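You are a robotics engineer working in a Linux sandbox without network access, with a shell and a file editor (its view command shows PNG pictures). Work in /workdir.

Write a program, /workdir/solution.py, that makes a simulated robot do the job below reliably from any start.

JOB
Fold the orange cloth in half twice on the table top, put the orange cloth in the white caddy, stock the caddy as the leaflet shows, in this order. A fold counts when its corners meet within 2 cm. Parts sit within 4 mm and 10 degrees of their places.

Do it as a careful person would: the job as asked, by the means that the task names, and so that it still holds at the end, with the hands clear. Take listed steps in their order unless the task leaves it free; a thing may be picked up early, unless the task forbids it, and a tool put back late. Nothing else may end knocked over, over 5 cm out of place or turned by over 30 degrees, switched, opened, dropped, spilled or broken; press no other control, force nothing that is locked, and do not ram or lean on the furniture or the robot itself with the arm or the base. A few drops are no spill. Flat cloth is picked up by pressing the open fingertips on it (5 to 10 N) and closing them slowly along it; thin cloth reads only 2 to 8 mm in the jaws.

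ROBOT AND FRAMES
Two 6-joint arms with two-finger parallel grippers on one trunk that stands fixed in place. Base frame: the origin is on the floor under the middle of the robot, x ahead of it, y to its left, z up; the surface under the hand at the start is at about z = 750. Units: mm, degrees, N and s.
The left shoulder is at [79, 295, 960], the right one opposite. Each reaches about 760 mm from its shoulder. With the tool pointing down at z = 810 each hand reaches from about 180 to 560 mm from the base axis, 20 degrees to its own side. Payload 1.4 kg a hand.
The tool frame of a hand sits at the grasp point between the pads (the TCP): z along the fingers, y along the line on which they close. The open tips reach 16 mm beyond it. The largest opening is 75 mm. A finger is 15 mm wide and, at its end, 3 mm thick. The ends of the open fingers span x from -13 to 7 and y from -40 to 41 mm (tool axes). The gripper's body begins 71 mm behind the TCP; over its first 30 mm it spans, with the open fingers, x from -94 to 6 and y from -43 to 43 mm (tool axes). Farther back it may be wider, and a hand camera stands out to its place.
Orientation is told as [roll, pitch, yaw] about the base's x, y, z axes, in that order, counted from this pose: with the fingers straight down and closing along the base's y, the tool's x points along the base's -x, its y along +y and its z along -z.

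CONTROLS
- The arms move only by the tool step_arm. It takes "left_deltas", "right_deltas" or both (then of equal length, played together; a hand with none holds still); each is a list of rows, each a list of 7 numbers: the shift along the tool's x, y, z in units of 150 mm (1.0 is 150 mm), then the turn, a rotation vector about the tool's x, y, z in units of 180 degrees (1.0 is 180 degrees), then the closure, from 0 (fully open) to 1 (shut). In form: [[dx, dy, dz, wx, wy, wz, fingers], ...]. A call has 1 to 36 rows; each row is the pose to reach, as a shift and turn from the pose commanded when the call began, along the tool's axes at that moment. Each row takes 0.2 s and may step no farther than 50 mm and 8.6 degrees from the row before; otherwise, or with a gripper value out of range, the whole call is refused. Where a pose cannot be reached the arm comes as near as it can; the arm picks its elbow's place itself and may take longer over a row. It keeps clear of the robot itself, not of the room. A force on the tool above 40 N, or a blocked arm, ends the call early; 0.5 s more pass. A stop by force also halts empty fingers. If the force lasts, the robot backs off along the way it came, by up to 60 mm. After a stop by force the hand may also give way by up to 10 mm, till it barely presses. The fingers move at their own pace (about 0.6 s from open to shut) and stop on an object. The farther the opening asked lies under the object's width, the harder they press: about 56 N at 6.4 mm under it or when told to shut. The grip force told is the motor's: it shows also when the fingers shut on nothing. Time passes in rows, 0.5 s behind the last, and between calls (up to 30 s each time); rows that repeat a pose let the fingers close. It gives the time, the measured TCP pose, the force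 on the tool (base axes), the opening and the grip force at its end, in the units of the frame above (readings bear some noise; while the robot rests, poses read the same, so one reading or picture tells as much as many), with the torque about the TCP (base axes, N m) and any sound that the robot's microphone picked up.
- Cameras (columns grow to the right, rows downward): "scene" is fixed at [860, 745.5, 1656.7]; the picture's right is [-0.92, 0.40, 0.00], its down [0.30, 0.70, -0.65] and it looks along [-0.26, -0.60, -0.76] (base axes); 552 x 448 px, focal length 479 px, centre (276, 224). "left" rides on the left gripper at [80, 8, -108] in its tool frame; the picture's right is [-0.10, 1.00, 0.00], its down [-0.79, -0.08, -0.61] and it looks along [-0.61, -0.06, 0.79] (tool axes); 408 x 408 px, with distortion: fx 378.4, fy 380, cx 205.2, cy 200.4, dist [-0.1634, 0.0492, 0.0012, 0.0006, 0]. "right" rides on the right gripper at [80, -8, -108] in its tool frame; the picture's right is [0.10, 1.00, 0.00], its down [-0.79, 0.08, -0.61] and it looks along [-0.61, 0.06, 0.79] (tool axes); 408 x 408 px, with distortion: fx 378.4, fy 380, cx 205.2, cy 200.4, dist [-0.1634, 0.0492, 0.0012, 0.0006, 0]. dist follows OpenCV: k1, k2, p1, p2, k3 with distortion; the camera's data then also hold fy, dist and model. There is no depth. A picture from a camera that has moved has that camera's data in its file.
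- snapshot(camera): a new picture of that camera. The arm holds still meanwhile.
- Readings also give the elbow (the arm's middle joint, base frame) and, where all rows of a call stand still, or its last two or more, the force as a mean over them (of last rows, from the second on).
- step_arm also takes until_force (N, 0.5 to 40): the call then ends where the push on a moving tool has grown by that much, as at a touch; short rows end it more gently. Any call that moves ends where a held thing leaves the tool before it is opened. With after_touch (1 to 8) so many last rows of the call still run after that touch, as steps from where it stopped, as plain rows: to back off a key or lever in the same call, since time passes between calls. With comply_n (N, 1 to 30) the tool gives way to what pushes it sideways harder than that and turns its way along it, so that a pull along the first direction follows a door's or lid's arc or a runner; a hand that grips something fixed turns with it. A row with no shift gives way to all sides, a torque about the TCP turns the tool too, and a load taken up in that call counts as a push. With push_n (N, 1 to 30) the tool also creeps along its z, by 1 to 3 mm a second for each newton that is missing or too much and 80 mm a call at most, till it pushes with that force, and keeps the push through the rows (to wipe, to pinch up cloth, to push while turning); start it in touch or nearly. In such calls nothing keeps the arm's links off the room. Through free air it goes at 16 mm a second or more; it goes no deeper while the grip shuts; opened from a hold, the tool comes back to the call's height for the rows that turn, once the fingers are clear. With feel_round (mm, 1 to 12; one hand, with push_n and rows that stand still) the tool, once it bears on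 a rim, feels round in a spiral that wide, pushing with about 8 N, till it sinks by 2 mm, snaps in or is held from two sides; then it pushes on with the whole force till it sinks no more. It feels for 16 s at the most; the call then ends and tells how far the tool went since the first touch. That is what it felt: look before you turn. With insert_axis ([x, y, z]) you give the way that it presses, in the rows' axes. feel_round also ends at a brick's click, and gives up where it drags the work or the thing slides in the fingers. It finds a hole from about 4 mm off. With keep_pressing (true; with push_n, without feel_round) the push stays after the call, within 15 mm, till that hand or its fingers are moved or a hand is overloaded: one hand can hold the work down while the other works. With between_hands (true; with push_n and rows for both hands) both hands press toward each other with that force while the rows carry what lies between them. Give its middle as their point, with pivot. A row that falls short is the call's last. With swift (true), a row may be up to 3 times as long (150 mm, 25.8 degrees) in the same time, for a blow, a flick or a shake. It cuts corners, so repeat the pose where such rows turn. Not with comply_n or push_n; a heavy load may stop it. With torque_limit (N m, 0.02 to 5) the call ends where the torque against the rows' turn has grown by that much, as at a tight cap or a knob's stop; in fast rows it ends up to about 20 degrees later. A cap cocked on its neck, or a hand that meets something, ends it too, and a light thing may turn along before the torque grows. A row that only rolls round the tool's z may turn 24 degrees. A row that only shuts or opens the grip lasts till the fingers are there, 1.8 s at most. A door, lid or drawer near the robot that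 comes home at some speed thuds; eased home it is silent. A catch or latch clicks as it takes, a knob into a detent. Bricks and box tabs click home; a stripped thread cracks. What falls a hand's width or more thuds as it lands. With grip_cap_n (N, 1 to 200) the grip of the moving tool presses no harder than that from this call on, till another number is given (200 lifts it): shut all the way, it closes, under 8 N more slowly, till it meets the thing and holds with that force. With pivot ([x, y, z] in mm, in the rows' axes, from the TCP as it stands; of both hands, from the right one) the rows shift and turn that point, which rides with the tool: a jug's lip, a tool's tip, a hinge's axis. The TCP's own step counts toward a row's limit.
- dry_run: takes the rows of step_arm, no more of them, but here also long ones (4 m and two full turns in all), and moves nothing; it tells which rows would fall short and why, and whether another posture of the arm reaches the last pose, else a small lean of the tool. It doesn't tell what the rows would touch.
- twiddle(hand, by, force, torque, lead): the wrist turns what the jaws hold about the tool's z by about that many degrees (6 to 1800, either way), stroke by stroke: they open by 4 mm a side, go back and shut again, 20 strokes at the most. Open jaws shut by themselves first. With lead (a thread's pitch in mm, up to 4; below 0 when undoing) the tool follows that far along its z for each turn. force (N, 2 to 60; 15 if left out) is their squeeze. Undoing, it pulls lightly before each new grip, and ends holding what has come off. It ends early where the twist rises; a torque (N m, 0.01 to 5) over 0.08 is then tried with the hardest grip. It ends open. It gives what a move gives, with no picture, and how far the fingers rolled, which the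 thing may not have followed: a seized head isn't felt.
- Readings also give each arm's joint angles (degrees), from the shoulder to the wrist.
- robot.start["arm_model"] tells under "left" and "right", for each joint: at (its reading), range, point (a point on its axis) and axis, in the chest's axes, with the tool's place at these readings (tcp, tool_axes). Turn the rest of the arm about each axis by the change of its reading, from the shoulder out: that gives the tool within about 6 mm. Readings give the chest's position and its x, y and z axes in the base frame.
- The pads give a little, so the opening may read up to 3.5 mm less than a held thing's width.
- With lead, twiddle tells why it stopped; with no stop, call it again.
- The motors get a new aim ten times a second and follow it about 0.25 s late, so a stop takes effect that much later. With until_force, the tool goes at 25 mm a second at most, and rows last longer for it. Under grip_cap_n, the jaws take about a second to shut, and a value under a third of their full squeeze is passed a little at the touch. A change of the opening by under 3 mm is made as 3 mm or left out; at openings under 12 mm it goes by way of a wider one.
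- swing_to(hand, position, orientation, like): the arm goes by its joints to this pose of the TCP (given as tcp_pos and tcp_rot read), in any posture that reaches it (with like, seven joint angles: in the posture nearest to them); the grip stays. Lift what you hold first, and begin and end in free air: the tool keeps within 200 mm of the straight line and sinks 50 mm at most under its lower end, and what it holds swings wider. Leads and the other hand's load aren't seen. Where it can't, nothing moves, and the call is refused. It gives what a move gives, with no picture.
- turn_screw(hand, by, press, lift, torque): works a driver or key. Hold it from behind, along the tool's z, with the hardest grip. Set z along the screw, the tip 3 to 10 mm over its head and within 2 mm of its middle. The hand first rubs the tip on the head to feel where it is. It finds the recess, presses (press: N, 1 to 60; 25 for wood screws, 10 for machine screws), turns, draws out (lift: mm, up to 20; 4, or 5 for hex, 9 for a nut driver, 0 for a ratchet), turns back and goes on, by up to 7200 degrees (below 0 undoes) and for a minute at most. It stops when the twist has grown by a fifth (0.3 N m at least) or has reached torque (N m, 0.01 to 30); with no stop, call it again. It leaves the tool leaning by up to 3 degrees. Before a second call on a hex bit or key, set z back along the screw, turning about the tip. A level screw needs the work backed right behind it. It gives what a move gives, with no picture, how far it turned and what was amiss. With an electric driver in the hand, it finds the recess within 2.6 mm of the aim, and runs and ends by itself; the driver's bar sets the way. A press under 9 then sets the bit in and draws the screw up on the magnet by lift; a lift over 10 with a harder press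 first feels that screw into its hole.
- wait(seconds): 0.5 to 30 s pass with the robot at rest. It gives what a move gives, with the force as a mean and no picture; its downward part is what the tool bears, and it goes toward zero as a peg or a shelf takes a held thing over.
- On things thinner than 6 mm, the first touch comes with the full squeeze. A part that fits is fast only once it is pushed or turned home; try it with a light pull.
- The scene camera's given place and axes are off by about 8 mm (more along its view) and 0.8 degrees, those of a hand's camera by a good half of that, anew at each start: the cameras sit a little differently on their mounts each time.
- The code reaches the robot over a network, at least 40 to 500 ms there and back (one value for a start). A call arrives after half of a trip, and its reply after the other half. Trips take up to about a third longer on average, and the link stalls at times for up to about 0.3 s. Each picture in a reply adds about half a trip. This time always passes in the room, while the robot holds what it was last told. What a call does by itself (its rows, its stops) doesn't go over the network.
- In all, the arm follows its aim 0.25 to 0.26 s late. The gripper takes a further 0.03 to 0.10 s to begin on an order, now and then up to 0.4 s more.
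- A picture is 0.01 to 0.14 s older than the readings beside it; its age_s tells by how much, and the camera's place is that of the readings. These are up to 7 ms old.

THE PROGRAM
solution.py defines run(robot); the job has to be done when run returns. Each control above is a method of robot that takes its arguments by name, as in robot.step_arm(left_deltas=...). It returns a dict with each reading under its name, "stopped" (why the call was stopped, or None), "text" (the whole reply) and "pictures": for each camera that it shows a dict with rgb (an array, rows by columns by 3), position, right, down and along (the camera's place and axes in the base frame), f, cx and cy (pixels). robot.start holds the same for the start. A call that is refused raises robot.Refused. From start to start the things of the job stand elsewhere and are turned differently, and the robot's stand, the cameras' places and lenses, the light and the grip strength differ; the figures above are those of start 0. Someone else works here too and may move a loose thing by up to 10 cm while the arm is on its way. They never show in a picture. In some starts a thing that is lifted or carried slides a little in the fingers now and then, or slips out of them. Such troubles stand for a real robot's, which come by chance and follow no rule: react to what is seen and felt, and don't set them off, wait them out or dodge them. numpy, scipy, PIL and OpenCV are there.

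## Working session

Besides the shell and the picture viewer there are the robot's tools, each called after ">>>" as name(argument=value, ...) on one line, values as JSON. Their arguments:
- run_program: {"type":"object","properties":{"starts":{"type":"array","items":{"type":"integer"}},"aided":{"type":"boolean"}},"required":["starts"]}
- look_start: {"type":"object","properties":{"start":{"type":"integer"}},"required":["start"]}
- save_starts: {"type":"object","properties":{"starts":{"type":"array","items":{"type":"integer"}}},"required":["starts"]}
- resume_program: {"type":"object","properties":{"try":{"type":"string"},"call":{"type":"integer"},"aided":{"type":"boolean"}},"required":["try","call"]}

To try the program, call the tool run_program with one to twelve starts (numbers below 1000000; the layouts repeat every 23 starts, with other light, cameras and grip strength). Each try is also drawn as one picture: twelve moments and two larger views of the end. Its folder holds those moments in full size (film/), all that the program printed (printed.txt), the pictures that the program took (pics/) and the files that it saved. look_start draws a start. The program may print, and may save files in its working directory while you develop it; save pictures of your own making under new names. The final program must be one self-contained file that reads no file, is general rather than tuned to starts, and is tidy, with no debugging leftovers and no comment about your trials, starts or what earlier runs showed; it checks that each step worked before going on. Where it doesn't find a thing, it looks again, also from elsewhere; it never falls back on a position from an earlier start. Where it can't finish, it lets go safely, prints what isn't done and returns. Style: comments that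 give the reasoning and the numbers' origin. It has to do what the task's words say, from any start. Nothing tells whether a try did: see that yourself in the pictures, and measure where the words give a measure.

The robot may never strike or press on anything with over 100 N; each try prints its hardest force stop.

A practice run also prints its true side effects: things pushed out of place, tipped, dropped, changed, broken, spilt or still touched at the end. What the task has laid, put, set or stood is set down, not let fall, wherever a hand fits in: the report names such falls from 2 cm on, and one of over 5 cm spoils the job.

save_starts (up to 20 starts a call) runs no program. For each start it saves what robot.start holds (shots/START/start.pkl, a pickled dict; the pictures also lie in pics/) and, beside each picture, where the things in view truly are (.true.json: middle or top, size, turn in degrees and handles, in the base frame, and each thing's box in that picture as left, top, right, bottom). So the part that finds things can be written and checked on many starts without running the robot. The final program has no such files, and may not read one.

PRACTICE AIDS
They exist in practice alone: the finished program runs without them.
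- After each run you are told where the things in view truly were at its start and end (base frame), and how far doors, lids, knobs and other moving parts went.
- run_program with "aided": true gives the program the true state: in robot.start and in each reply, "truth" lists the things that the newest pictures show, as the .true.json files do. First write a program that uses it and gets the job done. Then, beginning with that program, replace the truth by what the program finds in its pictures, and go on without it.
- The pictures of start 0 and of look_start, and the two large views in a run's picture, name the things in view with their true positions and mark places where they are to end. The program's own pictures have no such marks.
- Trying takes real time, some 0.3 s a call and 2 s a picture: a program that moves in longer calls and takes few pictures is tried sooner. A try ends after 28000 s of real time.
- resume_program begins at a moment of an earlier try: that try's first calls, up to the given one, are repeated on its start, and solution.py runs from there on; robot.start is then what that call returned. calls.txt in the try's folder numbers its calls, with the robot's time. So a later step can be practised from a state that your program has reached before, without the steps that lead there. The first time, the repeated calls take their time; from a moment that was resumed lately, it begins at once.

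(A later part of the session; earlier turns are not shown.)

```bash
cd /workdir; sed -n 30,428p src/65_kit.py
```

```text
    return pose[0] - distance * pose[1][..., 2], pose[1]


def stands(pose):
    return pose[1][2, 2] > 0.9


class Kit:
    """Finds the five parts, and carries them."""

    def __init__(self, survey):
        self.survey, self.room, self.arms = survey, survey.room, list(survey.arms.values())
        self.parts = [Part(name) for name in OUTLINES]
        self.views, self.seated = [], []
        self.level = np.zeros((0, 3))    # places where a bottle can stand
        self.cloth_to_fold = True
        self.arm = self.part = self.hold = None    # who carries what, and its pose in the hand

    def note(self, part, pose):
        part.pose = pose
        self.room.things.pop(part.name, None)
        if pose is not None:
            self.room.things[part.name] = part.balls()

    def others(self, part):
        return [other for other in self.parts if other is not part and other.pose is not None]

    def balls(self):
        return np.vstack([NO_LOAD, *[part.balls() for part in self.others(None)]])

    def check(self, part, view, pose, slack=10):
        """The pose near a guess at which a part rests, and the share of its edges that the picture shows."""
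        pose = part.resting(pose[0], pose[1][:, 2])
        spread = (slack, slack, 3, 0.5, 0.5) if stands(pose) else (slack, 3, slack, 0.8, 12)
        pose, share = part.fit(view, pose, spread, self.others(part), (HOLE_DEPTH + 1) * (stands(pose) and part.slim))
        if share > SEEN:
            self.see_level(part, view, pose)
        # One picture tells the distance poorly: the part is where the sight meets its resting height.
        rest, sight = part.resting(pose[0], pose[1][:, 2]), unit(carried(pose, part.length / 2 * Z) - view.pose[0])
        return shifted(rest, at_height(sight, 0) * (rest[0] - pose[0])[2] / sight[2] * (sight[2] < -0.4)), share

    def see_level(self, part, view, pose):
        """Notes whether a part rests on the brown table, on the cloth or on the grey board."""
        if stands(pose):
            points = pose[0] + (part.radii[0] + 5) * toward(np.arange(0, 360, 15))
        else:
            points = carried(pose, grid(vec(-1, 1) * (part.radius + 4), [0], np.linspace(0, 60, 12)))
        points[:, 2] = TABLE_Z + BOARD / 2
        seen = view.shows(view.project(points)) & (view.pose[0][2] > TABLE_Z + 0.4 * norm(points - view.pose[0]))
        for one, place in [(part, pose), *[(other, other.pose) for other in self.others(part)]]:
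            seen &= ~one.covers(points, view.pose[0], place)
        if seen.sum() > 3:
            brown = pick(cv2.GaussianBlur(warmth(view), (0, 0), 1.0), view.project(points[seen]))
            part.level = np.median(np.select([brown < 0.6, brown < 4.2], [BOARD, 0], 3.5))

    def recognise(self, part, views):
        """A part's likeliest pose in the pictures, or None, and whether two of them agree on it."""
        places = self.room.at(*grid(np.arange(-250, TABLE_END, 4), np.arange(-8, SEARCHED + 10, 4)).T)
        places = places[np.any([view.shows(view.project(places + 40 * Z)) for view in views], 0)]
        best = (SEEN + 0.05, None, False)
        for lying in (False, True):
            part.level = BOARD / 2
            guess = part.search(views, places, lying)
            fits = sorted((self.check(part, view, guess, 5) for view in views), key=lambda fit: -fit[1])[:2]
            shares = [share for _, share in fits if share >= 0] or [0]
            if np.mean(shares) > best[0] and self.room.local(carried(fits[0][0], part.length / 2 * Z))[1] < SEARCHED + 10:
                agreed = len(shares) == 2 and shares[1] > 0.7 * SEEN
                best = np.mean(shares), blend(fits[0][0], fits[1][0], 0.5 * agreed), agreed
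                if best[0] > 0.6:
                    break
        return best[1:]

    def find(self, parts, x=520):
        """Looks along the table, first around x, until these parts are found."""
        for part in parts:
            self.note(part, None)
        # An unknown part may stand anywhere.
        self.room.boxes["unknown"] = [box(self.room.frame, (-600, TABLE_END), (0, 900), (0, 125))]
        areas = [self.room.at(*grid((middle - 125, middle + 125), (10, 250), (40,)).T) for middle in
                 np.minimum(x + vec(0, 0, 0, -150, -150, 100, 100, -350, -350, -550, -550), TABLE_END - 110)]
        self.views, hinted = [], None
        while areas and len(self.views) < 16 and any(part.pose is None for part in parts):
            # What one picture alone has shown is looked at next, but not twice running.
            hinted = None if hinted is None else carried(hinted, grid((-40, 40), (-40, 40), (0, 100)))
            area = areas.pop(0) if hinted is None else hinted
            for arm in sorted(self.arms, key=lambda arm: norm(area.mean(0) - TURRET[arm.side])):
                pose = self.survey.vantage(arm, area, 380 if hinted is None else 320, self.views[-2:])
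                if pose is not None:
                    self.room.travel(arm, pose, ("unknown",) * bool(fingertips(arm)[2] < TABLE_Z + 125), FULL_GAP)
                    self.views.append(self.survey.picture(arm))
                    break
            followed, hinted = hinted is not None, None
            for part in parts:
                if part.pose is None and len(self.views) >= 2:
                    pose, agreed = self.recognise(part, self.views[-4:])
                    self.note(part, pose if agreed else None)
                    hinted = hinted if agreed or followed or pose is None else pose
        del self.room.boxes["unknown"]
        if any(part.pose is None for part in parts):
            raise Trouble("not found: " + ", ".join(part.name for part in parts if part.pose is None))
        self.see_places()

    def begin(self):
        # Behind the strip stand other things: low ones first, then sprayers and a carton, and on the
        # left the leaflet.
        frame, brush = self.room.frame, self.parts[-1]
        self.room.boxes["behind"] = [box(frame, (190, TABLE_END), (SEARCHED, 900), (0, 75)),
                                     box(frame, (190, TABLE_END), (400, 900), (0, 135)),
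                                     box(frame, (-600, 190), (370, 900), (0, 300))]
        self.find(self.parts)
        if brush.upright:    # it stands near the right end of a block, which may be turned by 15 degrees
            self.room.boxes["holder"] = [box((at_height(brush.pose[0], TABLE_Z), frame[1]), (-96, 30), (-35, 35), (0, 38))]

    def ratings(self, arm, poses, gap, part, up, back):
        """How ill each of many poses suits the hand, together with the ways `up` from it and `back` to where
        it looks with open fingers; inf where it cannot be."""
        costs = np.full(len(poses[0]), np.inf)
        rooms = joint_room(arm.joints(poses))
        tried = np.flatnonzero(rooms.min(1) > 3)
        poses, but = chosen(poses, tried), (part.name, self.room.other(arm).side)
        misfits = np.hstack([self.room.misfits(arm, pose, width, but) for pose, width in
                             ((poses, gap), (shifted(poses, up * Z), gap), (backed(poses, back), min(gap + 20, FULL_GAP)))])
        cramped = (np.maximum(25 - rooms[tried], 0) ** 2).sum(1) / 400
        tips = body(arm, poses, gap)[:, :TIP_BALLS]
        fits = (misfits.max(1, initial=0) < 2) & ((tips[..., 2] - tips[..., 3]).min(1, initial=np.inf) > TABLE_Z + 3)
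        costs[tried] = np.where(fits, (misfits ** 2).sum(1) / 3 + cramped, np.inf)
        return costs

    def opening(self, part):
        return 2 * part.radius + 18

    def reach_in(self, part, height):
        """How far the hand goes forward from where it looks to where it grips."""
        return part.length - height + 32 if part.upright else 65

    def plan(self, part, goals, heights):
        """The arm, the grip (as a pose of the hand in the part's frame) and the one of the goals that best
        let the part be taken and set down; or None."""
        # Tilts count from the part's length. The camera sees a held part and its hole best when the
        # hand leans a little; a part that stays lying is best taken from above.
        if stands(goals[0]):
            tilts, azimuths = np.arange(-65, 66, 13 if part.upright else 5), np.arange(0, 360, 9)
            awkward = ((tilts - 15) / 40) ** 2
        else:
            tilts, azimuths = np.r_[-130:-49:5, 50:131:5], np.r_[72:109:4.5, 252:289:4.5]
            awkward = ((abs(tilts) - 90) / 40) ** 2
        grips = grid(heights, tilts, azimuths)
        local = placed(grips[:, :1] * Z, tool(grips[:, 2], grips[:, 1]), PAD if part.upright else PAD_END)
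        best, way_in = (np.inf, None), self.reach_in(part, min(heights))
        for arm in self.arms:
            taking = self.ratings(arm, compose(part.pose, local), self.opening(part), part, 45, way_in).reshape(-1, len(azimuths))
            useful = np.flatnonzero(np.repeat(np.isfinite(taking.min(1)), len(azimuths)))
            for rank, goal in enumerate(goals if len(useful) else ()):
                setting = np.full(len(grips), np.inf)
                setting[useful] = self.ratings(arm, compose(goal, chosen(local, useful)), self.opening(part) - 6, part,
                                               70 if part.upright else 45, way_in)
                setting = setting.reshape(taking.shape)
                costs = (taking + (setting.min(1, keepdims=True) if stands(goal) else setting)).ravel()
                costs += np.interp(grips[:, 1], tilts, awkward) + 0.3 * rank
                if costs.min() < best[0]:
                    best = costs.min(), (arm, chosen(local, costs.argmin()), goal)
        return best[1]

    def take(self, part, goals, heights):
        """Grips a part and lifts it. Returns the one of the goals that it is to go to."""
        least = SEEN
        for _ in range(6):
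            plan = self.plan(part, goals, heights)
            if plan is None:
                raise Cramped(f"no hand can take the {part.name} and set it down")
            arm, local, goal = plan
            way_in, before = self.reach_in(part, local[0][2]), part.pose
            self.room.travel(arm, backed(compose(before, local), way_in), (), min(self.opening(part) + 20, FULL_GAP))
            pose, share = self.check(part, self.survey.picture(arm), before)
            if share < least:
                self.find([part], self.room.local(before[0])[0])
                if apart(before, part.pose)[0] < 20:    # it is there, but shows little from where the hand comes
                    least /= 2
                continue
            self.note(part, pose)
            if apart(before, pose)[0] > 15:
                continue
            grasp = compose(pose, local)
            if not arm.move(backed(grasp, way_in - 10), backed(grasp, 18), speed=110, opening=self.opening(part)):
                arm.move(grasp, speed=50)
                arm.settle(grasp, 2.5, 1)
                grip({arm: [0] * 3}, grip_cap_n=45)
                if -7 < arm.gap - 2 * part.radius < 1.5:    # the pads give, and the spray is thinner beside its label
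                    # The pads have centred the part between them; its x axis is taken along theirs.
                    place, axes = relative(arm.pose, pose)
                    axis, start = unit(axes[:, 2] * vec(1, 0, 1)), arm.pose
                    if not arm.move(shifted(start, 12 * Z), shifted(start, 45 * Z), speed=60, free=False):
                        if part.upright and not part.slim:
                            self.level = np.vstack([self.level, pose[0]])
                        self.note(part, None)
                        self.arm, self.part = arm, part
                        self.holding((place * vec(1, 0, 1), np.c_[np.cross(Y, axis), Y, axis]))
                        return goal
                    arm.move(shifted(arm.pose, -6 * Z), speed=30, free=False)    # it slid out: let it stand again
                grip({arm: [self.opening(part)] * 2})
            arm.move(backed(arm.pose, way_in), speed=100)
        raise Trouble(f"the {part.name} could not be gripped")

    def holding(self, hold):
        self.hold = hold
        self.arm.load = NO_LOAD if hold is None else self.part.balls(hold)
        if hold is None:
            self.arm = self.part = None

    @property
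    def held(self):
        return compose(self.arm.pose, self.hold)

    def in_hand(self, view, felt=False):
        """Corrects the held part's pose by a picture. Returns whether the part was seen. Its depth in
        the grip is kept unless it has clearly slid; if that depth was `felt`, it is kept anyway."""
        part, arm = self.part, self.arm
        others = self.others(part)
        pose, height = self.held, norm(self.hold[0])
        if part.slim:
            likeness(view, pale=True)    # its thin end takes on the white of the caddy below
            pose, share = part.fit(view, part.swung(view, pose, height), (1, 1.5, 0.8, 1, 1), others)
        else:
            pose, share = part.fit(view, pose, (8, 1.5, 0.8, 1, 5), others)
        if not felt and part.radius > 10:
            slid, slid_share = part.fit(view, pose, (4, 1.5, 10, 1, 4), others)
            if slid_share > share and norm(slid[0] - pose[0]) > 8:
                pose, share = slid, slid_share
        if 0 <= share < SEEN:
            guesses = [compose(arm.pose, compose((np.zeros(3), about(Y, tilt)), compose(self.hold, (-slide * Z, np.eye(3)))))
                       for slide, tilt in grid((0, 20, 40), (0, 15, -15))]
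            other, other_share = max((part.fit(view, guess, (8, 1.5, 10, 1, 8), others) for guess in guesses),
                                     key=lambda fit: fit[1])
            if other_share > share + 0.15:
                pose, share = other, other_share
        if share > 0.6 * SEEN:
            self.holding(relative(arm.pose, part.swung(view, pose, height) if part.slim else pose))
        return share > 0.6 * SEEN

    def settings(self, foot):
        """The hand's poses all around that stand the held part on `foot`, and how ill each suits it."""
        arm = self.arm
        poses = compose((foot, about(Z, np.arange(0, 360, 3.0))), inverted(self.hold))
        arm.load = NO_LOAD
        but = (self.room.other(arm).side,)
        costs = sum(self.room.strain(arm, pose, self.opening(self.part) - 6, but)
                    for pose in (poses, backed(poses, 50), shifted(poses, 50 * Z))) / 3
        self.holding(self.hold)
        # The camera is to see the foot past the other parts.
        eyes = compose(poses, self.survey.mounts[arm.side])[0][:, None]
        sights = (foot + HOLE_DEPTH * Z + unit(eyes - foot) * np.arange(20, 120, 10)[:, None]) @ np.eye(3, 4)
        costs += 0.7 * (clearance(sights, np.vstack([self.balls(), np.zeros(4)])).min(1) < 4)
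        return poses, costs + (np.maximum(25 - joint_room(arm.joints(poses)), 0) ** 2).sum(1) / 400

    def setting(self, foot, like=None):
        """The hand's pose that stands the held part on `foot`, turned as it suits best or as in `like`."""
        if like is not None:
            return compose((foot, about(Z, heading(like[1] @ self.hold[1][:, 1]) - 90)), inverted(self.hold))
        poses, costs = self.settings(foot)
        if costs.min() > 60:
            raise Awkward(f"the hand cannot set the {self.part.name} down as it holds it")
        return chosen(poses, costs.argmin())

    def release(self):
        """Opens the fingers where the part rests, draws back and takes a picture of it."""
        arm, part = self.arm, self.part
        arm.relax()
        pose, height = self.held, norm(self.hold[0])
        grip({arm: [arm.gap + 6, self.opening(part) - 6]})
        self.holding(None)
        self.note(part, part.resting(pose[0], pose[1][:, 2]))
        start = arm.pose
        arm.move(backed(start, 15), backed(start, 35), speed=70)
        back, wider = backed(start, self.reach_in(part, height)), min(self.opening(part) + 14, FULL_GAP)
        roomy = self.room.air(body(arm, blend(start, back, 0.8), wider), (part.name,)).min() > 8
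        arm.move(back, speed=110, opening=wider if roomy else None)
        return self.survey.picture(arm)

    def see_places(self):
        """Notes the places well to the right of the cloth where the pictures show only board or only wood."""
        spots = self.room.at(*grid(np.arange(490, TABLE_END - 25, 10), np.arange(40, 250, 10), (2,)).T)
        disc = np.vstack([radius * toward(np.arange(0, 360, 20)) for radius in (9, 18, 27)])
        plain, grey = np.zeros((2, len(spots)))
        for view in self.views:
            view = view.without(self.balls())
            seen = view.project(spots[:, None] + disc)
            brown = pick(cv2.GaussianBlur(warmth(view), (0, 0), 1.5), seen)
            even = (abs(brown + 0.4) < 1.2).all(1) | (abs(brown - 3.3) < 2.2).all(1)
            plain += np.where(even, 1, -1) * view.shows(seen).all(1)
            grey += (0.6 - brown.mean(1)) * (even & view.shows(seen).all(1))
        spots[:, 2] = TABLE_Z + BOARD * (grey > 0)
        self.level = np.unique(np.vstack([self.level, spots[plain > 0]]).round(), axis=0)

    def seek_places(self):
        """Looks at the table's right end from a new side, with an empty hand."""
        area = self.room.at(*grid((550, TABLE_END - 15), (20, 240)).T)
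        arm = min((arm for arm in self.arms if arm is not self.arm), key=lambda arm: norm(area.mean(0) - TURRET[arm.side]))
        self.views.append(self.survey.look(arm, area, 340, earlier=self.views[-3:]))
        self.see_places()

    def cloth_is_gone(self):
        """Where its right edge lay, the table is bare and level."""
        self.cloth_to_fold = False
        self.level = np.vstack([self.level, self.room.at(385, np.arange(40, 250, 10))])

    def free_spots(self, part):
        """Up to five level places for a part, as poses, with the most room around them."""
        air = self.room.air(np.c_[self.level + 35 * Z, np.full(len(self.level), 18)], ("table", part.name))
        places = self.room.local(self.level)[:, :2]
        air[(places < CLOTH_WORK + 30).all(1) & self.cloth_to_fold] = 0
        rating = np.minimum(air, 50) - abs(places[:, 0] - 540) / 20
        spots = []
        for index in np.argsort(-rating):
            if air[index] > 8 and all(norm(self.level[index] - other) > 35 for other in spots):
                spots.append(self.level[index])
        if not spots:
            raise Crowded("there is no free place to stand a bottle")
        return [(spot, np.eye(3)) for spot in spots[:5]]

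    def clear(self, part):
        """Stands a bottle on a free place, if it lies or is in the way of the work on the cloth."""
        if self.part is None:
            if part.pose is None:
                self.find([part])
            if part.upright and (self.room.local(part.pose[0])[:2] > CLOTH_WORK).any():
                return
        goals = self.free_spots(part)
        if self.part is None:
            heights = GRIP_HEIGHTS[part.name] - (vec(0) if part.upright else vec(5, 17))
            if not part.upright and self.plan(part, goals, heights) is None:
                self.lay_out(part, lambda: self.plan(part, self.free_spots(part), heights))
            goals = [self.take(part, self.free_spots(part), heights)]
        self.set_down(goals)

    def lay_out(self, part, suits):
        """Moves a lying part to where a hand can take it aslant, as `suits` tells for the place noted."""
        start, middle = part.pose, part.length / 2 * Z
        flanks = [height for height in (14, 27, 40, 47, 54) if np.interp(height, part.heights, part.radii) > part.radius - 2.5]
        for x, y in ((330, 130), (260, 100), (650, 170), (530, 90), (70, 90), self.room.local(carried(start, middle))[:2]):
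            goals = []
            for angle in range(0, 360, 30):
                goal = placed(self.room.at(x, y, part.radius + 2), along(toward(angle)), middle)
                self.note(part, goal)
                if self.room.air(part.balls(), (part.name, "table")).min() > 5 and suits():
                    goals.append(goal)
            self.note(part, start)
            if goals and self.plan(part, goals, flanks):
                break
        else:
            raise Cramped(f"no hand can take the lying {part.name}")
        goal = self.take(part, goals, flanks)
        spin = about(Z, heading(goal[1][:, 2]) - heading(self.held[1][:, 2]))
        pose = placed(carried(goal, middle), spin @ self.arm.pose[1], carried(self.hold, middle))
        self.room.travel(self.arm, shifted(pose, 35 * Z), speed=170)
        self.arm.move(shifted(pose, 10 * Z), shifted(pose, -5 * Z), speed=30, free=False)
        pose, share = self.check(part, self.release(), part.pose)
        self.note(part, pose)

    def make_room(self, part):
        """Sets the nearest standing bottle farther away from a part."""
        def distance(pose):
            return norm((pose[0] - part.pose[0])[:2])

        for other in sorted(self.others(part), key=lambda other: distance(other.pose)):
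            if other.upright and not other.slim and other not in self.seated:
                goals = [goal for goal in self.free_spots(other) if distance(goal) > distance(other.pose) + 20]
                goals.sort(key=distance, reverse=True)
                if goals and self.plan(other, goals, (GRIP_HEIGHTS[other.name],)):
                    return self.set_down([self.take(other, goals, (GRIP_HEIGHTS[other.name],))])
        raise Trouble(f"no room can be made around the {part.name}")

    def set_down(self, goals):
        """Stands the held part on the one of these free places that suits the hand best."""
        arm, part = self.arm, self.part
        foot = min((goal[0] for goal in goals), key=lambda foot: self.settings(foot)[1].min())
        pose, part.level = self.setting(foot), foot[2] - TABLE_Z
        self.room.travel(arm, shifted(pose, 40 * Z), speed=170)
        arm.move(shifted(pose, 25 * Z), speed=60)
        self.in_hand(self.survey.picture(arm))
        pose = self.setting(foot, pose)
        if arm.move(shifted(pose, 12 * Z), shifted(pose, -7 * Z), speed=25, free=False) and (arm.pose[0] - pose[0])[2] > 5:
            self.level = self.level[norm(self.level - foot) > 40]
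            raise Trouble(f"the hand cannot come down there with the {part.name}")
        pose, share = self.check(part, self.release(), part.pose)
        self.note(part, pose if share > SEEN else None)
        if share < SEEN:
            raise Trouble(f"the {part.name} does not stand")

    def after_trouble(self):
        """Finds out whether a carried part is still in the hand, and empties a hand that has lost it."""
        if self.views:    # a search was broken off
            self.room.boxes.pop("unknown", None)
        arm = self.arm
        if arm is not None and (arm.gap < 5 or not self.in_hand(self.survey.picture(arm))):
            self.holding(None)
        for arm in self.arms:
            if arm is not self.arm and arm.opening < arm.gap - 2:
                grip({arm: [min(arm.gap + 14, FULL_GAP)] * 2})
                arm.move(backed(arm.pose, 40), speed=80)
```

```bash
cd /workdir; awk '$1>=44 && $1<=84' runs/077_start2718/log.txt | grep -v -E "## check|choose|route|vantage" | cut -c1-170; ls runs/077_start2718/pics | grep png | head -20 | tr '\n' ' '; echo; awk '$1>=49 && $1<=90' runs/068_start2672/log.txt | grep -v -E "## check|choose|route|vantage" | cut -c1-170;  ls runs/068_start2672/pics | grep png | head -20 | tr '\n' ' '
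```

```text
  44.0 c21   go r 20 [611.2 153.9 248.3] e [ 1.7  0.6 -3.6] [-0.1  0.6 -0.4] F [-0.4 -0.2  1.1] gap 75.0  
  44.0 c22 PIC 8 right begin
  44.0 c22 ## parts (array([578.1, 161.8,   0. ]), array([0., 0., 1.])) (array([435.5, 123.9,  18. ]), array([0.7, 0.7, 0. ])) (array([516. , 126.5,   6. ]), array([0., 0
  44.0 c22 @@ found
  44.0 c22 ## plan refill bottle ('left', 55, array([-0., -7., 57.]), array([610.1, 119.9,   0. ])) 0.2s
  44.0 c22 ## plan refill bottle ('left', 55, array([-0., -7., 57.]), array([610.1, 119.9,   0. ])) 0.2s
  49.7 c23   go l 16 [356.5 124.8  68.3] e [-3.2 -2.6  2.5] [-0.  -0.6 -0.8] F [-2.1  0.6  1.1] gap 75.0  
  49.7 c24 PIC 9 left clear
  51.6 c25   go l 4 [379.7 119.7  23.3] e [-4.5  0.7 -7.6] [ 0.4  0.6 -0. ] F [ 1.4 -0.8 -0.2] gap 54.0  
  52.7 c26   go l 2 [386.5 123.3  17.9] e [0.4 0.9 1.8] [-0.1 -0.1  0. ] F [ 0.3 -0.2  0.8] gap 54.0  
  54.6 c27   grip [('l', 0, 34.5)] {'grip_cap_n': 45} 
  56.5 c28   go l 6 [387.1 119.5  50.7] e [ -2.9   2.3 -10.3] [0.6 0.9 0.2] F [-0.6  0.1 -1.4] gap 34.5  
  61.2 c29   go r 19 [782.9 300.2 233.9] e [ 0.7  0.6 -0.4] [0.3 0.1 0.5] F [ 0.3  2.2 -1.2] gap 75.0  
  68.2 c30   go l 31 [612.  121.7  85.5] e [ 0.6  2.7 -0.6] [1.3 0.4 0.5] F [ 0.2 -0.8 -0.5] gap 34.5  
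  69.3 c31   go l 2 [612.2 121.   68.9] e [-0.1  3.  -2.2] [1.4 0.4 0.3] F [1.5 0.4 0.5] gap 34.5  
  69.3 c32 PIC 10 left clear
  69.3 c32 ## in_hand True [39.6  0.  44.8] -128.7 [613.5 122.   21.7] 0.1s
  72.1 c33   go l 8 [610.8 124.2  46. ] e [ 2.6 -2.2  5.5] [-1.2 -0.8 -0.1] F [0.5 0.9 3.2] gap 34.5  
  73.2 c34   go l 2 [611.  124.8  46.2] e [ 0.2 -0.5  0.2] [-0.1 -0.1 -0.1] F [-0.3  1.4  1.4] gap 34.5  
  74.8 c35   grip [('l', np.float64(48.0), 47.5)]  
  76.5 c36   go l 5 [592.  109.7  65.3] e [-0.1 -3.4 -2.2] [-0.1  0.  -0.4] F [ 0.3 -2.8 -1.2] gap 47.5  
  78.0 c37   go l 4 [574.7  95.8  85.8] e [-0.  -1.9  2.3] [-0.6 -0.2 -0.2] F [ 0.4 -2.6 -1.4] gap 68.5  
  78.0 c38 PIC 11 left set_down
  78.0 c38 @@ clear
  78.0 c38 ## plan_turn 40.0 216.2 -1 left [50. 10.  1.] [ 30. -10.  -1.] 2.3s
  78.0 c38 ## plan_turn 40.0 15.4 1 left [ 30. -20.  -1.] [70. 20.  1.] 2.2s
000_left.png 000_right.png 000_scene.png 003_scene.png 005_left.png 008_left.png 011_left.png 013_left.png 017_right.png 020_right.png 022_right.png 025_right.png 028_right.png 031_left.png 041_left.png 048_left.png 051_left.png 053_left.png 058_left.png 059_right.png 
  54.8 c23   go l 16 [352.9 119.6  67.8] e [-2.3  0.4  1.8] [ 0.1 -0.4 -0.6] F [-3.5  1.2 -0.4] gap 75.0  
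  54.8 c24 PIC 9 left clear
  57.0 c25   go l 5 [376.5 123.5  33.1] e [-0.  -0.8  2.4] [-0.1 -0.6 -0.4] F [0.4 0.6 0.2] gap 54.0  
  58.6 c26   go l 4 [385.9 125.   15.7] e [ 0.1  0.4 -0.5] [-0.   0.1  0. ] F [ 0.2 -0.1  0.2] gap 54.0  
  60.5 c27   grip [('l', 0, 34.4)] {'grip_cap_n': 45} 
  62.4 c28   go l 6 [388.1 121.6  53.7] e [-4.   1.1 -6.7] [ 0.4  1.1 -0.1] F [-1.  -0.3 -3.2] gap 34.4  
  67.1 c29   go r 19 [784.8 295.5 231.3] e [ 0.4  1.6 -3. ] [0.4 0.3 0.6] F [-0.9  0.2 -1.3] gap 75.0  
  73.9 c30   go l 29 [612.9 116.8  77.5] e [-3.9  6.  -8.1] [2.  0.7 0.3] F [0.6 0.4 0.3] gap 34.4  
  75.0 c31   go l 2 [611.4 117.   60.3] e [ -2.6   7.  -10.3] [1.9 0.7 0. ] F [-0.1 -0.6 -0.5] gap 34.4  
  75.0 c32 PIC 10 left clear
  75.0 c32 ## in_hand True [39.7  0.1 43.2] -126.9 [612.  116.8  15.4] 0.1s
  77.6 c33   go l 7 [610.9 123.8  45. ] e [ 2.  -2.1  5.3] [-1.2 -0.7  0.1] F [-0.3  1.7  1.5] gap 34.4  
  78.8 c34   go l 2 [610.8 124.5  45.2] e [ 0.5 -0.4  0.2] [-0.  -0.1  0.1] F [-0.6  1.6  1.4] gap 34.4  
  80.5 c35   grip [('l', np.float64(48.0), 48.3)]  
  82.3 c36   go l 5 [590.1 105.3  62. ] e [-1.7 -0.  -3.4] [ 0.4  0.1 -0.5] F [ 0.3 -1.9 -0.8] gap 48.4  
  83.8 c37   go l 4 [573.1  93.1  82.2] e [-1.1 -1.3  0.7] [-0.3 -0.1 -0.1] F [ 0.1 -1.7 -1.1] gap 48.4  
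  83.8 c38 PIC 11 left set_down
  83.8 c38 @@ clear
  83.8 c38 ## plan_turn 40.0 294.3 -1 left [30. 10.  1.] [ 30. -10.  -1.] 2.5s
  83.8 c38 ## plan_turn 40.0 42.1 1 left [ 30. -20.  -1.] [70. 20.  1.] 2.5s
000_left.png 000_right.png 000_scene.png 003_scene.png 005_left.png 009_left.png 011_left.png 014_left.png 018_right.png 021_right.png 023_right.png 026_right.png 029_right.png 032_left.png 043_left.png 050_left.png 053_left.png 057_left.png 058_right.png 069_left.png 
```

```bash
cd /workdir; ls; wc -l src/*.py; cat src/65_kit.py
```

```text
an1.py
an10.py
an11.py
an2.py
an3.py
an4.py
an5.py
an6.py
an7.py
an8.py
an9.py
exp
fake.py
fakeall.sh
h4.sh
lay.py
mk.sh
mont.py
old
pics
runs
shots
show.py
solution.py
src
start0
t_caddy.py
t_survey.py
tab.py
tl.sh
tmp
zoom.py
   173 src/10_geometry.py
   226 src/20_arm.py
   198 src/25_shape.py
   150 src/30_view.py
   132 src/40_caddy.py
   264 src/50_survey.py
   244 src/60_parts.py
   428 src/65_kit.py
   628 src/70_cloth.py
   247 src/80_stock.py
   117 src/90_run.py
  2807 total


# ------------------------------------------------------------------ handling the parts

SEEN = 0.27    # a part that is there shows 0.35 to 0.9 of its edges, a wrong guess under 0.25
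# Tool axes: the place on the pads where a part's axis is to lie. A lying part is taken nearer to the
# fingertips, which then stay off the table.
PAD, PAD_END = vec(-3, 0, 0), vec(0, 0, 8)
# Heights at which a part is gripped: on its straight flank, with the fingertips just above a hole's rim.
GRIP_HEIGHTS = {"spray": 58, "refill bottle": 57, "water bottle": 57, "funnel": 62, "brush": 62}
SEARCHED = 285    # mm from the table's edge: the strip in which the things of the job stand
CLOTH_END = 500    # the cloth, and the hands that slide it, stay to the left of this
CLOTH_WORK = vec(538, 70)    # a camera at the cloth's right corner would touch a bottle that stands within this
NO_LOAD = np.zeros((0, 4))


class Cramped(Trouble):
    """No hand has the room to take a part."""


class Crowded(Trouble):
    """No free place is known for a part."""


class Awkward(Trouble):
    """A part cannot be brought to its goal as it is held."""


def backed(pose, distance):
    return pose[0] - distance * pose[1][..., 2], pose[1]


def stands(pose):
    return pose[1][2, 2] > 0.9


class Kit:
    """Finds the five parts, and carries them."""

    def __init__(self, survey):
        self.survey, self.room, self.arms = survey, survey.room, list(survey.arms.values())
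        self.parts = [Part(name) for name in OUTLINES]
        self.views, self.seated = [], []
        self.level = np.zeros((0, 3))    # places where a bottle can stand
        self.cloth_to_fold = True
        self.arm = self.part = self.hold = None    # who carries what, and its pose in the hand

    def note(self, part, pose):
        part.pose = pose
        self.room.things.pop(part.name, None)
        if pose is not None:
            self.room.things[part.name] = part.balls()

    def others(self, part):
        return [other for other in self.parts if other is not part and other.pose is not None]

    def balls(self):
        return np.vstack([NO_LOAD, *[part.balls() for part in self.others(None)]])

    def check(self, part, view, pose, slack=10):
        """The pose near a guess at which a part rests, and the share of its edges that the picture shows."""
        pose = part.resting(pose[0], pose[1][:, 2])
        spread = (slack, slack, 3, 0.5, 0.5) if stands(pose) else (slack, 3, slack, 0.8, 12)
        pose, share = part.fit(view, pose, spread, self.others(part), (HOLE_DEPTH + 1) * (stands(pose) and part.slim))
        if share > SEEN:
            self.see_level(part, view, pose)
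        # One picture tells the distance poorly: the part is where the sight meets its resting height.
        rest, sight = part.resting(pose[0], pose[1][:, 2]), unit(carried(pose, part.length / 2 * Z) - view.pose[0])
        return shifted(rest, at_height(sight, 0) * (rest[0] - pose[0])[2] / sight[2] * (sight[2] < -0.4)), share

    def see_level(self, part, view, pose):
        """Notes whether a part rests on the brown table, on the cloth or on the grey board."""
        if stands(pose):
            points = pose[0] + (part.radii[0] + 5) * toward(np.arange(0, 360, 15))
        else:
            points = carried(pose, grid(vec(-1, 1) * (part.radius + 4), [0], np.linspace(0, 60, 12)))
        points[:, 2] = TABLE_Z + BOARD / 2
        seen = view.shows(view.project(points)) & (view.pose[0][2] > TABLE_Z + 0.4 * norm(points - view.pose[0]))
        for one, place in [(part, pose), *[(other, other.pose) for other in self.others(part)]]:
            seen &= ~one.covers(points, view.pose[0], place)
        if seen.sum() > 3:
            brown = pick(cv2.GaussianBlur(warmth(view), (0, 0), 1.0), view.project(points[seen]))
            part.level = np.median(np.select([brown < 0.6, brown < 4.2], [BOARD, 0], 3.5))

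    def recognise(self, part, views):
        """A part's likeliest pose in the pictures, or None, and whether two of them agree on it."""
        places = self.room.at(*grid(np.arange(-250, TABLE_END, 4), np.arange(-8, SEARCHED + 10, 4)).T)
        places = places[np.any([view.shows(view.project(places + 40 * Z)) for view in views], 0)]
        best = (SEEN + 0.05, None, False)
        for lying in (False, True):
            part.level = BOARD / 2
            guess = part.search(views, places, lying)
            fits = sorted((self.check(part, view, guess, 5) for view in views), key=lambda fit: -fit[1])[:2]
            shares = [share for _, share in fits if share >= 0] or [0]
            if np.mean(shares) > best[0] and self.room.local(carried(fits[0][0], part.length / 2 * Z))[1] < SEARCHED + 10:
                agreed = len(shares) == 2 and shares[1] > 0.7 * SEEN
                best = np.mean(shares), blend(fits[0][0], fits[1][0], 0.5 * agreed), agreed
                if best[0] > 0.6:
                    break
        return best[1:]

    def find(self, parts, x=520):
        """Looks along the table, first around x, until these parts are found."""
        for part in parts:
            self.note(part, None)
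        # An unknown part may stand anywhere.
        self.room.boxes["unknown"] = [box(self.room.frame, (-600, TABLE_END), (0, 900), (0, 125))]
        areas = [self.room.at(*grid((middle - 125, middle + 125), (10, 250), (40,)).T) for middle in
                 np.minimum(x + vec(0, 0, 0, -150, -150, 100, 100, -350, -350, -550, -550), TABLE_END - 110)]
        self.views, hinted = [], None
        while areas and len(self.views) < 16 and any(part.pose is None for part in parts):
            # What one picture alone has shown is looked at next, but not twice running.
            hinted = None if hinted is None else carried(hinted, grid((-40, 40), (-40, 40), (0, 100)))
            area = areas.pop(0) if hinted is None else hinted
            for arm in sorted(self.arms, key=lambda arm: norm(area.mean(0) - TURRET[arm.side])):
                pose = self.survey.vantage(arm, area, 380 if hinted is None else 320, self.views[-2:])
                if pose is not None:
                    self.room.travel(arm, pose, ("unknown",) * bool(fingertips(arm)[2] < TABLE_Z + 125), FULL_GAP)
                    self.views.append(self.survey.picture(arm))
                    break
            followed, hinted = hinted is not None, None
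            for part in parts:
                if part.pose is None and len(self.views) >= 2:
                    pose, agreed = self.recognise(part, self.views[-4:])
                    self.note(part, pose if agreed else None)
                    hinted = hinted if agreed or followed or pose is None else pose
        del self.room.boxes["unknown"]
        if any(part.pose is None for part in parts):
            raise Trouble("not found: " + ", ".join(part.name for part in parts if part.pose is None))
        self.see_places()

    def begin(self):
        # Behind the strip stand other things: low ones first, then sprayers and a carton, and on the
        # left the leaflet.
        frame, brush = self.room.frame, self.parts[-1]
        self.room.boxes["behind"] = [box(frame, (190, TABLE_END), (SEARCHED, 900), (0, 75)),
                                     box(frame, (190, TABLE_END), (400, 900), (0, 135)),
                                     box(frame, (-600, 190), (370, 900), (0, 300))]
        self.find(self.parts)
        if brush.upright:    # it stands near the right end of a block, which may be turned by 15 degrees
            self.room.boxes["holder"] = [box((at_height(brush.pose[0], TABLE_Z), frame[1]), (-96, 30), (-35, 35), (0, 38))]

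    def ratings(self, arm, poses, gap, part, up, back):
        """How ill each of many poses suits the hand, together with the ways `up` from it and `back` to where
        it looks with open fingers; inf where it cannot be."""
        costs = np.full(len(poses[0]), np.inf)
        rooms = joint_room(arm.joints(poses))
        tried = np.flatnonzero(rooms.min(1) > 3)
        poses, but = chosen(poses, tried), (part.name, self.room.other(arm).side)
        misfits = np.hstack([self.room.misfits(arm, pose, width, but) for pose, width in
                             ((poses, gap), (shifted(poses, up * Z), gap), (backed(poses, back), min(gap + 20, FULL_GAP)))])
        cramped = (np.maximum(25 - rooms[tried], 0) ** 2).sum(1) / 400
        tips = body(arm, poses, gap)[:, :TIP_BALLS]
        fits = (misfits.max(1, initial=0) < 2) & ((tips[..., 2] - tips[..., 3]).min(1, initial=np.inf) > TABLE_Z + 3)
        costs[tried] = np.where(fits, (misfits ** 2).sum(1) / 3 + cramped, np.inf)
        return costs

    def opening(self, part):
        return 2 * part.radius + 18

    def reach_in(self, part, height):
        """How far the hand goes forward from where it looks to where it grips."""
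        return part.length - height + 32 if part.upright else 65

    def plan(self, part, goals, heights):
        """The arm, the grip (as a pose of the hand in the part's frame) and the one of the goals that best
        let the part be taken and set down; or None."""
        # Tilts count from the part's length. The camera sees a held part and its hole best when the
        # hand leans a little; a part that stays lying is best taken from above.
        if stands(goals[0]):
            tilts, azimuths = np.arange(-65, 66, 13 if part.upright else 5), np.arange(0, 360, 9)
            awkward = ((tilts - 15) / 40) ** 2
        else:
            tilts, azimuths = np.r_[-130:-49:5, 50:131:5], np.r_[72:109:4.5, 252:289:4.5]
            awkward = ((abs(tilts) - 90) / 40) ** 2
        grips = grid(heights, tilts, azimuths)
        local = placed(grips[:, :1] * Z, tool(grips[:, 2], grips[:, 1]), PAD if part.upright else PAD_END)
        best, way_in = (np.inf, None), self.reach_in(part, min(heights))
        for arm in self.arms:
            taking = self.ratings(arm, compose(part.pose, local), self.opening(part), part, 45, way_in).reshape(-1, len(azimuths))
            useful = np.flatnonzero(np.repeat(np.isfinite(taking.min(1)), len(azimuths)))
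            for rank, goal in enumerate(goals if len(useful) else ()):
                setting = np.full(len(grips), np.inf)
                setting[useful] = self.ratings(arm, compose(goal, chosen(local, useful)), self.opening(part) - 6, part,
                                               70 if part.upright else 45, way_in)
                setting = setting.reshape(taking.shape)
                costs = (taking + (setting.min(1, keepdims=True) if stands(goal) else setting)).ravel()
                costs += np.interp(grips[:, 1], tilts, awkward) + 0.3 * rank
                if costs.min() < best[0]:
                    best = costs.min(), (arm, chosen(local, costs.argmin()), goal)
        return best[1]

    def take(self, part, goals, heights):
        """Grips a part and lifts it. Returns the one of the goals that it is to go to."""
        least = SEEN
        for _ in range(6):
            plan = self.plan(part, goals, heights)
            if plan is None:
                raise Cramped(f"no hand can take the {part.name} and set it down")
            arm, local, goal = plan
            way_in, before = self.reach_in(part, local[0][2]), part.pose
            self.room.travel(arm, backed(compose(before, local), way_in), (), min(self.opening(part) + 20, FULL_GAP))
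            pose, share = self.check(part, self.survey.picture(arm), before)
            if share < least:
                self.find([part], self.room.local(before[0])[0])
                if apart(before, part.pose)[0] < 20:    # it is there, but shows little from where the hand comes
                    least /= 2
                continue
            self.note(part, pose)
            if apart(before, pose)[0] > 15:
                continue
            grasp = compose(pose, local)
            if not arm.move(backed(grasp, way_in - 10), backed(grasp, 18), speed=110, opening=self.opening(part)):
                arm.move(grasp, speed=50)
                arm.settle(grasp, 2.5, 1)
                grip({arm: [0] * 3}, grip_cap_n=45)
                if -7 < arm.gap - 2 * part.radius < 1.5:    # the pads give, and the spray is thinner beside its label
                    # The pads have centred the part between them; its x axis is taken along theirs.
                    place, axes = relative(arm.pose, pose)
                    axis, start = unit(axes[:, 2] * vec(1, 0, 1)), arm.pose
                    if not arm.move(shifted(start, 12 * Z), shifted(start, 45 * Z), speed=60, free=False):
                        if part.upright and not part.slim:
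                            self.level = np.vstack([self.level, pose[0]])
                        self.note(part, None)
                        self.arm, self.part = arm, part
                        self.holding((place * vec(1, 0, 1), np.c_[np.cross(Y, axis), Y, axis]))
                        return goal
                    arm.move(shifted(arm.pose, -6 * Z), speed=30, free=False)    # it slid out: let it stand again
                grip({arm: [self.opening(part)] * 2})
            arm.move(backed(arm.pose, way_in), speed=100)
        raise Trouble(f"the {part.name} could not be gripped")

    def holding(self, hold):
        self.hold = hold
        self.arm.load = NO_LOAD if hold is None else self.part.balls(hold)
        if hold is None:
            self.arm = self.part = None

    @property
    def held(self):
        return compose(self.arm.pose, self.hold)

    def in_hand(self, view, felt=False):
        """Corrects the held part's pose by a picture. Returns whether the part was seen. Its depth in
        the grip is kept unless it has clearly slid; if that depth was `felt`, it is kept anyway."""
        part, arm = self.part, self.arm
        others = self.others(part)
        pose, height = self.held, norm(self.hold[0])
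        if part.slim:
            likeness(view, pale=True)    # its thin end takes on the white of the caddy below
            pose, share = part.fit(view, part.swung(view, pose, height), (1, 1.5, 0.8, 1, 1), others)
        else:
            pose, share = part.fit(view, pose, (8, 1.5, 0.8, 1, 5), others)
        if not felt and part.radius > 10:
            slid, slid_share = part.fit(view, pose, (4, 1.5, 10, 1, 4), others)
            if slid_share > share and norm(slid[0] - pose[0]) > 8:
                pose, share = slid, slid_share
        if 0 <= share < SEEN:
            guesses = [compose(arm.pose, compose((np.zeros(3), about(Y, tilt)), compose(self.hold, (-slide * Z, np.eye(3)))))
                       for slide, tilt in grid((0, 20, 40), (0, 15, -15))]
            other, other_share = max((part.fit(view, guess, (8, 1.5, 10, 1, 8), others) for guess in guesses),
                                     key=lambda fit: fit[1])
            if other_share > share + 0.15:
                pose, share = other, other_share
        if share > 0.6 * SEEN:
            self.holding(relative(arm.pose, part.swung(view, pose, height) if part.slim else pose))
        return share > 0.6 * SEEN

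    def settings(self, foot):
        """The hand's poses all around that stand the held part on `foot`, and how ill each suits it."""
        arm = self.arm
        poses = compose((foot, about(Z, np.arange(0, 360, 3.0))), inverted(self.hold))
        arm.load = NO_LOAD
        but = (self.room.other(arm).side,)
        costs = sum(self.room.strain(arm, pose, self.opening(self.part) - 6, but)
                    for pose in (poses, backed(poses, 50), shifted(poses, 50 * Z))) / 3
        self.holding(self.hold)
        # The camera is to see the foot past the other parts.
        eyes = compose(poses, self.survey.mounts[arm.side])[0][:, None]
        sights = (foot + HOLE_DEPTH * Z + unit(eyes - foot) * np.arange(20, 120, 10)[:, None]) @ np.eye(3, 4)
        costs += 0.7 * (clearance(sights, np.vstack([self.balls(), np.zeros(4)])).min(1) < 4)
        return poses, costs + (np.maximum(25 - joint_room(arm.joints(poses)), 0) ** 2).sum(1) / 400

    def setting(self, foot, like=None):
        """The hand's pose that stands the held part on `foot`, turned as it suits best or as in `like`."""
        if like is not None:
            return compose((foot, about(Z, heading(like[1] @ self.hold[1][:, 1]) - 90)), inverted(self.hold))
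        poses, costs = self.settings(foot)
        if costs.min() > 60:
            raise Awkward(f"the hand cannot set the {self.part.name} down as it holds it")
        return chosen(poses, costs.argmin())

    def release(self):
        """Opens the fingers where the part rests, draws back and takes a picture of it."""
        arm, part = self.arm, self.part
        arm.relax()
        pose, height = self.held, norm(self.hold[0])
        grip({arm: [arm.gap + 6, self.opening(part) - 6]})
        self.holding(None)
        self.note(part, part.resting(pose[0], pose[1][:, 2]))
        start = arm.pose
        arm.move(backed(start, 15), backed(start, 35), speed=70)
        back, wider = backed(start, self.reach_in(part, height)), min(self.opening(part) + 14, FULL_GAP)
        roomy = self.room.air(body(arm, blend(start, back, 0.8), wider), (part.name,)).min() > 8
        arm.move(back, speed=110, opening=wider if roomy else None)
        return self.survey.picture(arm)

    def see_places(self):
        """Notes the places well to the right of the cloth where the pictures show only board or only wood."""
        spots = self.room.at(*grid(np.arange(490, TABLE_END - 25, 10), np.arange(40, 250, 10), (2,)).T)
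        disc = np.vstack([radius * toward(np.arange(0, 360, 20)) for radius in (9, 18, 27)])
        plain, grey = np.zeros((2, len(spots)))
        for view in self.views:
            view = view.without(self.balls())
            seen = view.project(spots[:, None] + disc)
            brown = pick(cv2.GaussianBlur(warmth(view), (0, 0), 1.5), seen)
            even = (abs(brown + 0.4) < 1.2).all(1) | (abs(brown - 3.3) < 2.2).all(1)
            plain += np.where(even, 1, -1) * view.shows(seen).all(1)
            grey += (0.6 - brown.mean(1)) * (even & view.shows(seen).all(1))
        spots[:, 2] = TABLE_Z + BOARD * (grey > 0)
        self.level = np.unique(np.vstack([self.level, spots[plain > 0]]).round(), axis=0)

    def seek_places(self):
        """Looks at the table's right end from a new side, with an empty hand."""
        area = self.room.at(*grid((550, TABLE_END - 15), (20, 240)).T)
        arm = min((arm for arm in self.arms if arm is not self.arm), key=lambda arm: norm(area.mean(0) - TURRET[arm.side]))
        self.views.append(self.survey.look(arm, area, 340, earlier=self.views[-3:]))
        self.see_places()

    def cloth_is_gone(self):
        """Where its right edge lay, the table is bare and level."""
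        self.cloth_to_fold = False
        self.level = np.vstack([self.level, self.room.at(385, np.arange(40, 250, 10))])

    def free_spots(self, part):
        """Up to five level places for a part, as poses, with the most room around them."""
        air = self.room.air(np.c_[self.level + 35 * Z, np.full(len(self.level), 18)], ("table", part.name))
        places = self.room.local(self.level)[:, :2]
        air[(places < CLOTH_WORK + 30).all(1) & self.cloth_to_fold] = 0
        rating = np.minimum(air, 50) - abs(places[:, 0] - 540) / 20
        spots = []
        for index in np.argsort(-rating):
            if air[index] > 8 and all(norm(self.level[index] - other) > 35 for other in spots):
                spots.append(self.level[index])
        if not spots:
            raise Crowded("there is no free place to stand a bottle")
        return [(spot, np.eye(3)) for spot in spots[:5]]

    def clear(self, part):
        """Stands a bottle on a free place, if it lies or is in the way of the work on the cloth."""
        if self.part is None:
            if part.pose is None:
                self.find([part])
            if part.upright and (self.room.local(part.pose[0])[:2] > CLOTH_WORK).any():
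                return
        goals = self.free_spots(part)
        if self.part is None:
            heights = GRIP_HEIGHTS[part.name] - (vec(0) if part.upright else vec(5, 17))
            if not part.upright and self.plan(part, goals, heights) is None:
                self.lay_out(part, lambda: self.plan(part, self.free_spots(part), heights))
            goals = [self.take(part, self.free_spots(part), heights)]
        self.set_down(goals)

    def lay_out(self, part, suits):
        """Moves a lying part to where a hand can take it aslant, as `suits` tells for the place noted."""
        start, middle = part.pose, part.length / 2 * Z
        flanks = [height for height in (14, 27, 40, 47, 54) if np.interp(height, part.heights, part.radii) > part.radius - 2.5]
        for x, y in ((330, 130), (260, 100), (650, 170), (530, 90), (70, 90), self.room.local(carried(start, middle))[:2]):
            goals = []
            for angle in range(0, 360, 30):
                goal = placed(self.room.at(x, y, part.radius + 2), along(toward(angle)), middle)
                self.note(part, goal)
                if self.room.air(part.balls(), (part.name, "table")).min() > 5 and suits():
                    goals.append(goal)
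            self.note(part, start)
            if goals and self.plan(part, goals, flanks):
                break
        else:
            raise Cramped(f"no hand can take the lying {part.name}")
        goal = self.take(part, goals, flanks)
        spin = about(Z, heading(goal[1][:, 2]) - heading(self.held[1][:, 2]))
        pose = placed(carried(goal, middle), spin @ self.arm.pose[1], carried(self.hold, middle))
        self.room.travel(self.arm, shifted(pose, 35 * Z), speed=170)
        self.arm.move(shifted(pose, 10 * Z), shifted(pose, -5 * Z), speed=30, free=False)
        pose, share = self.check(part, self.release(), part.pose)
        self.note(part, pose)

    def make_room(self, part):
        """Sets the nearest standing bottle farther away from a part."""
        def distance(pose):
            return norm((pose[0] - part.pose[0])[:2])

        for other in sorted(self.others(part), key=lambda other: distance(other.pose)):
            if other.upright and not other.slim and other not in self.seated:
                goals = [goal for goal in self.free_spots(other) if distance(goal) > distance(other.pose) + 20]
                goals.sort(key=distance, reverse=True)
                if goals and self.plan(other, goals, (GRIP_HEIGHTS[other.name],)):
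                    return self.set_down([self.take(other, goals, (GRIP_HEIGHTS[other.name],))])
        raise Trouble(f"no room can be made around the {part.name}")

    def set_down(self, goals):
        """Stands the held part on the one of these free places that suits the hand best."""
        arm, part = self.arm, self.part
        foot = min((goal[0] for goal in goals), key=lambda foot: self.settings(foot)[1].min())
        pose, part.level = self.setting(foot), foot[2] - TABLE_Z
        self.room.travel(arm, shifted(pose, 40 * Z), speed=170)
        arm.move(shifted(pose, 25 * Z), speed=60)
        self.in_hand(self.survey.picture(arm))
        pose = self.setting(foot, pose)
        if arm.move(shifted(pose, 12 * Z), shifted(pose, -7 * Z), speed=25, free=False) and (arm.pose[0] - pose[0])[2] > 5:
            self.level = self.level[norm(self.level - foot) > 40]
            raise Trouble(f"the hand cannot come down there with the {part.name}")
        pose, share = self.check(part, self.release(), part.pose)
        self.note(part, pose if share > SEEN else None)
        if share < SEEN:
            raise Trouble(f"the {part.name} does not stand")

    def after_trouble(self):
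        """Finds out whether a carried part is still in the hand, and empties a hand that has lost it."""
        if self.views:    # a search was broken off
            self.room.boxes.pop("unknown", None)
        arm = self.arm
        if arm is not None and (arm.gap < 5 or not self.in_hand(self.survey.picture(arm))):
            self.holding(None)
        for arm in self.arms:
            if arm is not self.arm and arm.opening < arm.gap - 2:
                grip({arm: [min(arm.gap + 14, FULL_GAP)] * 2})
                arm.move(backed(arm.pose, 40), speed=80)
```

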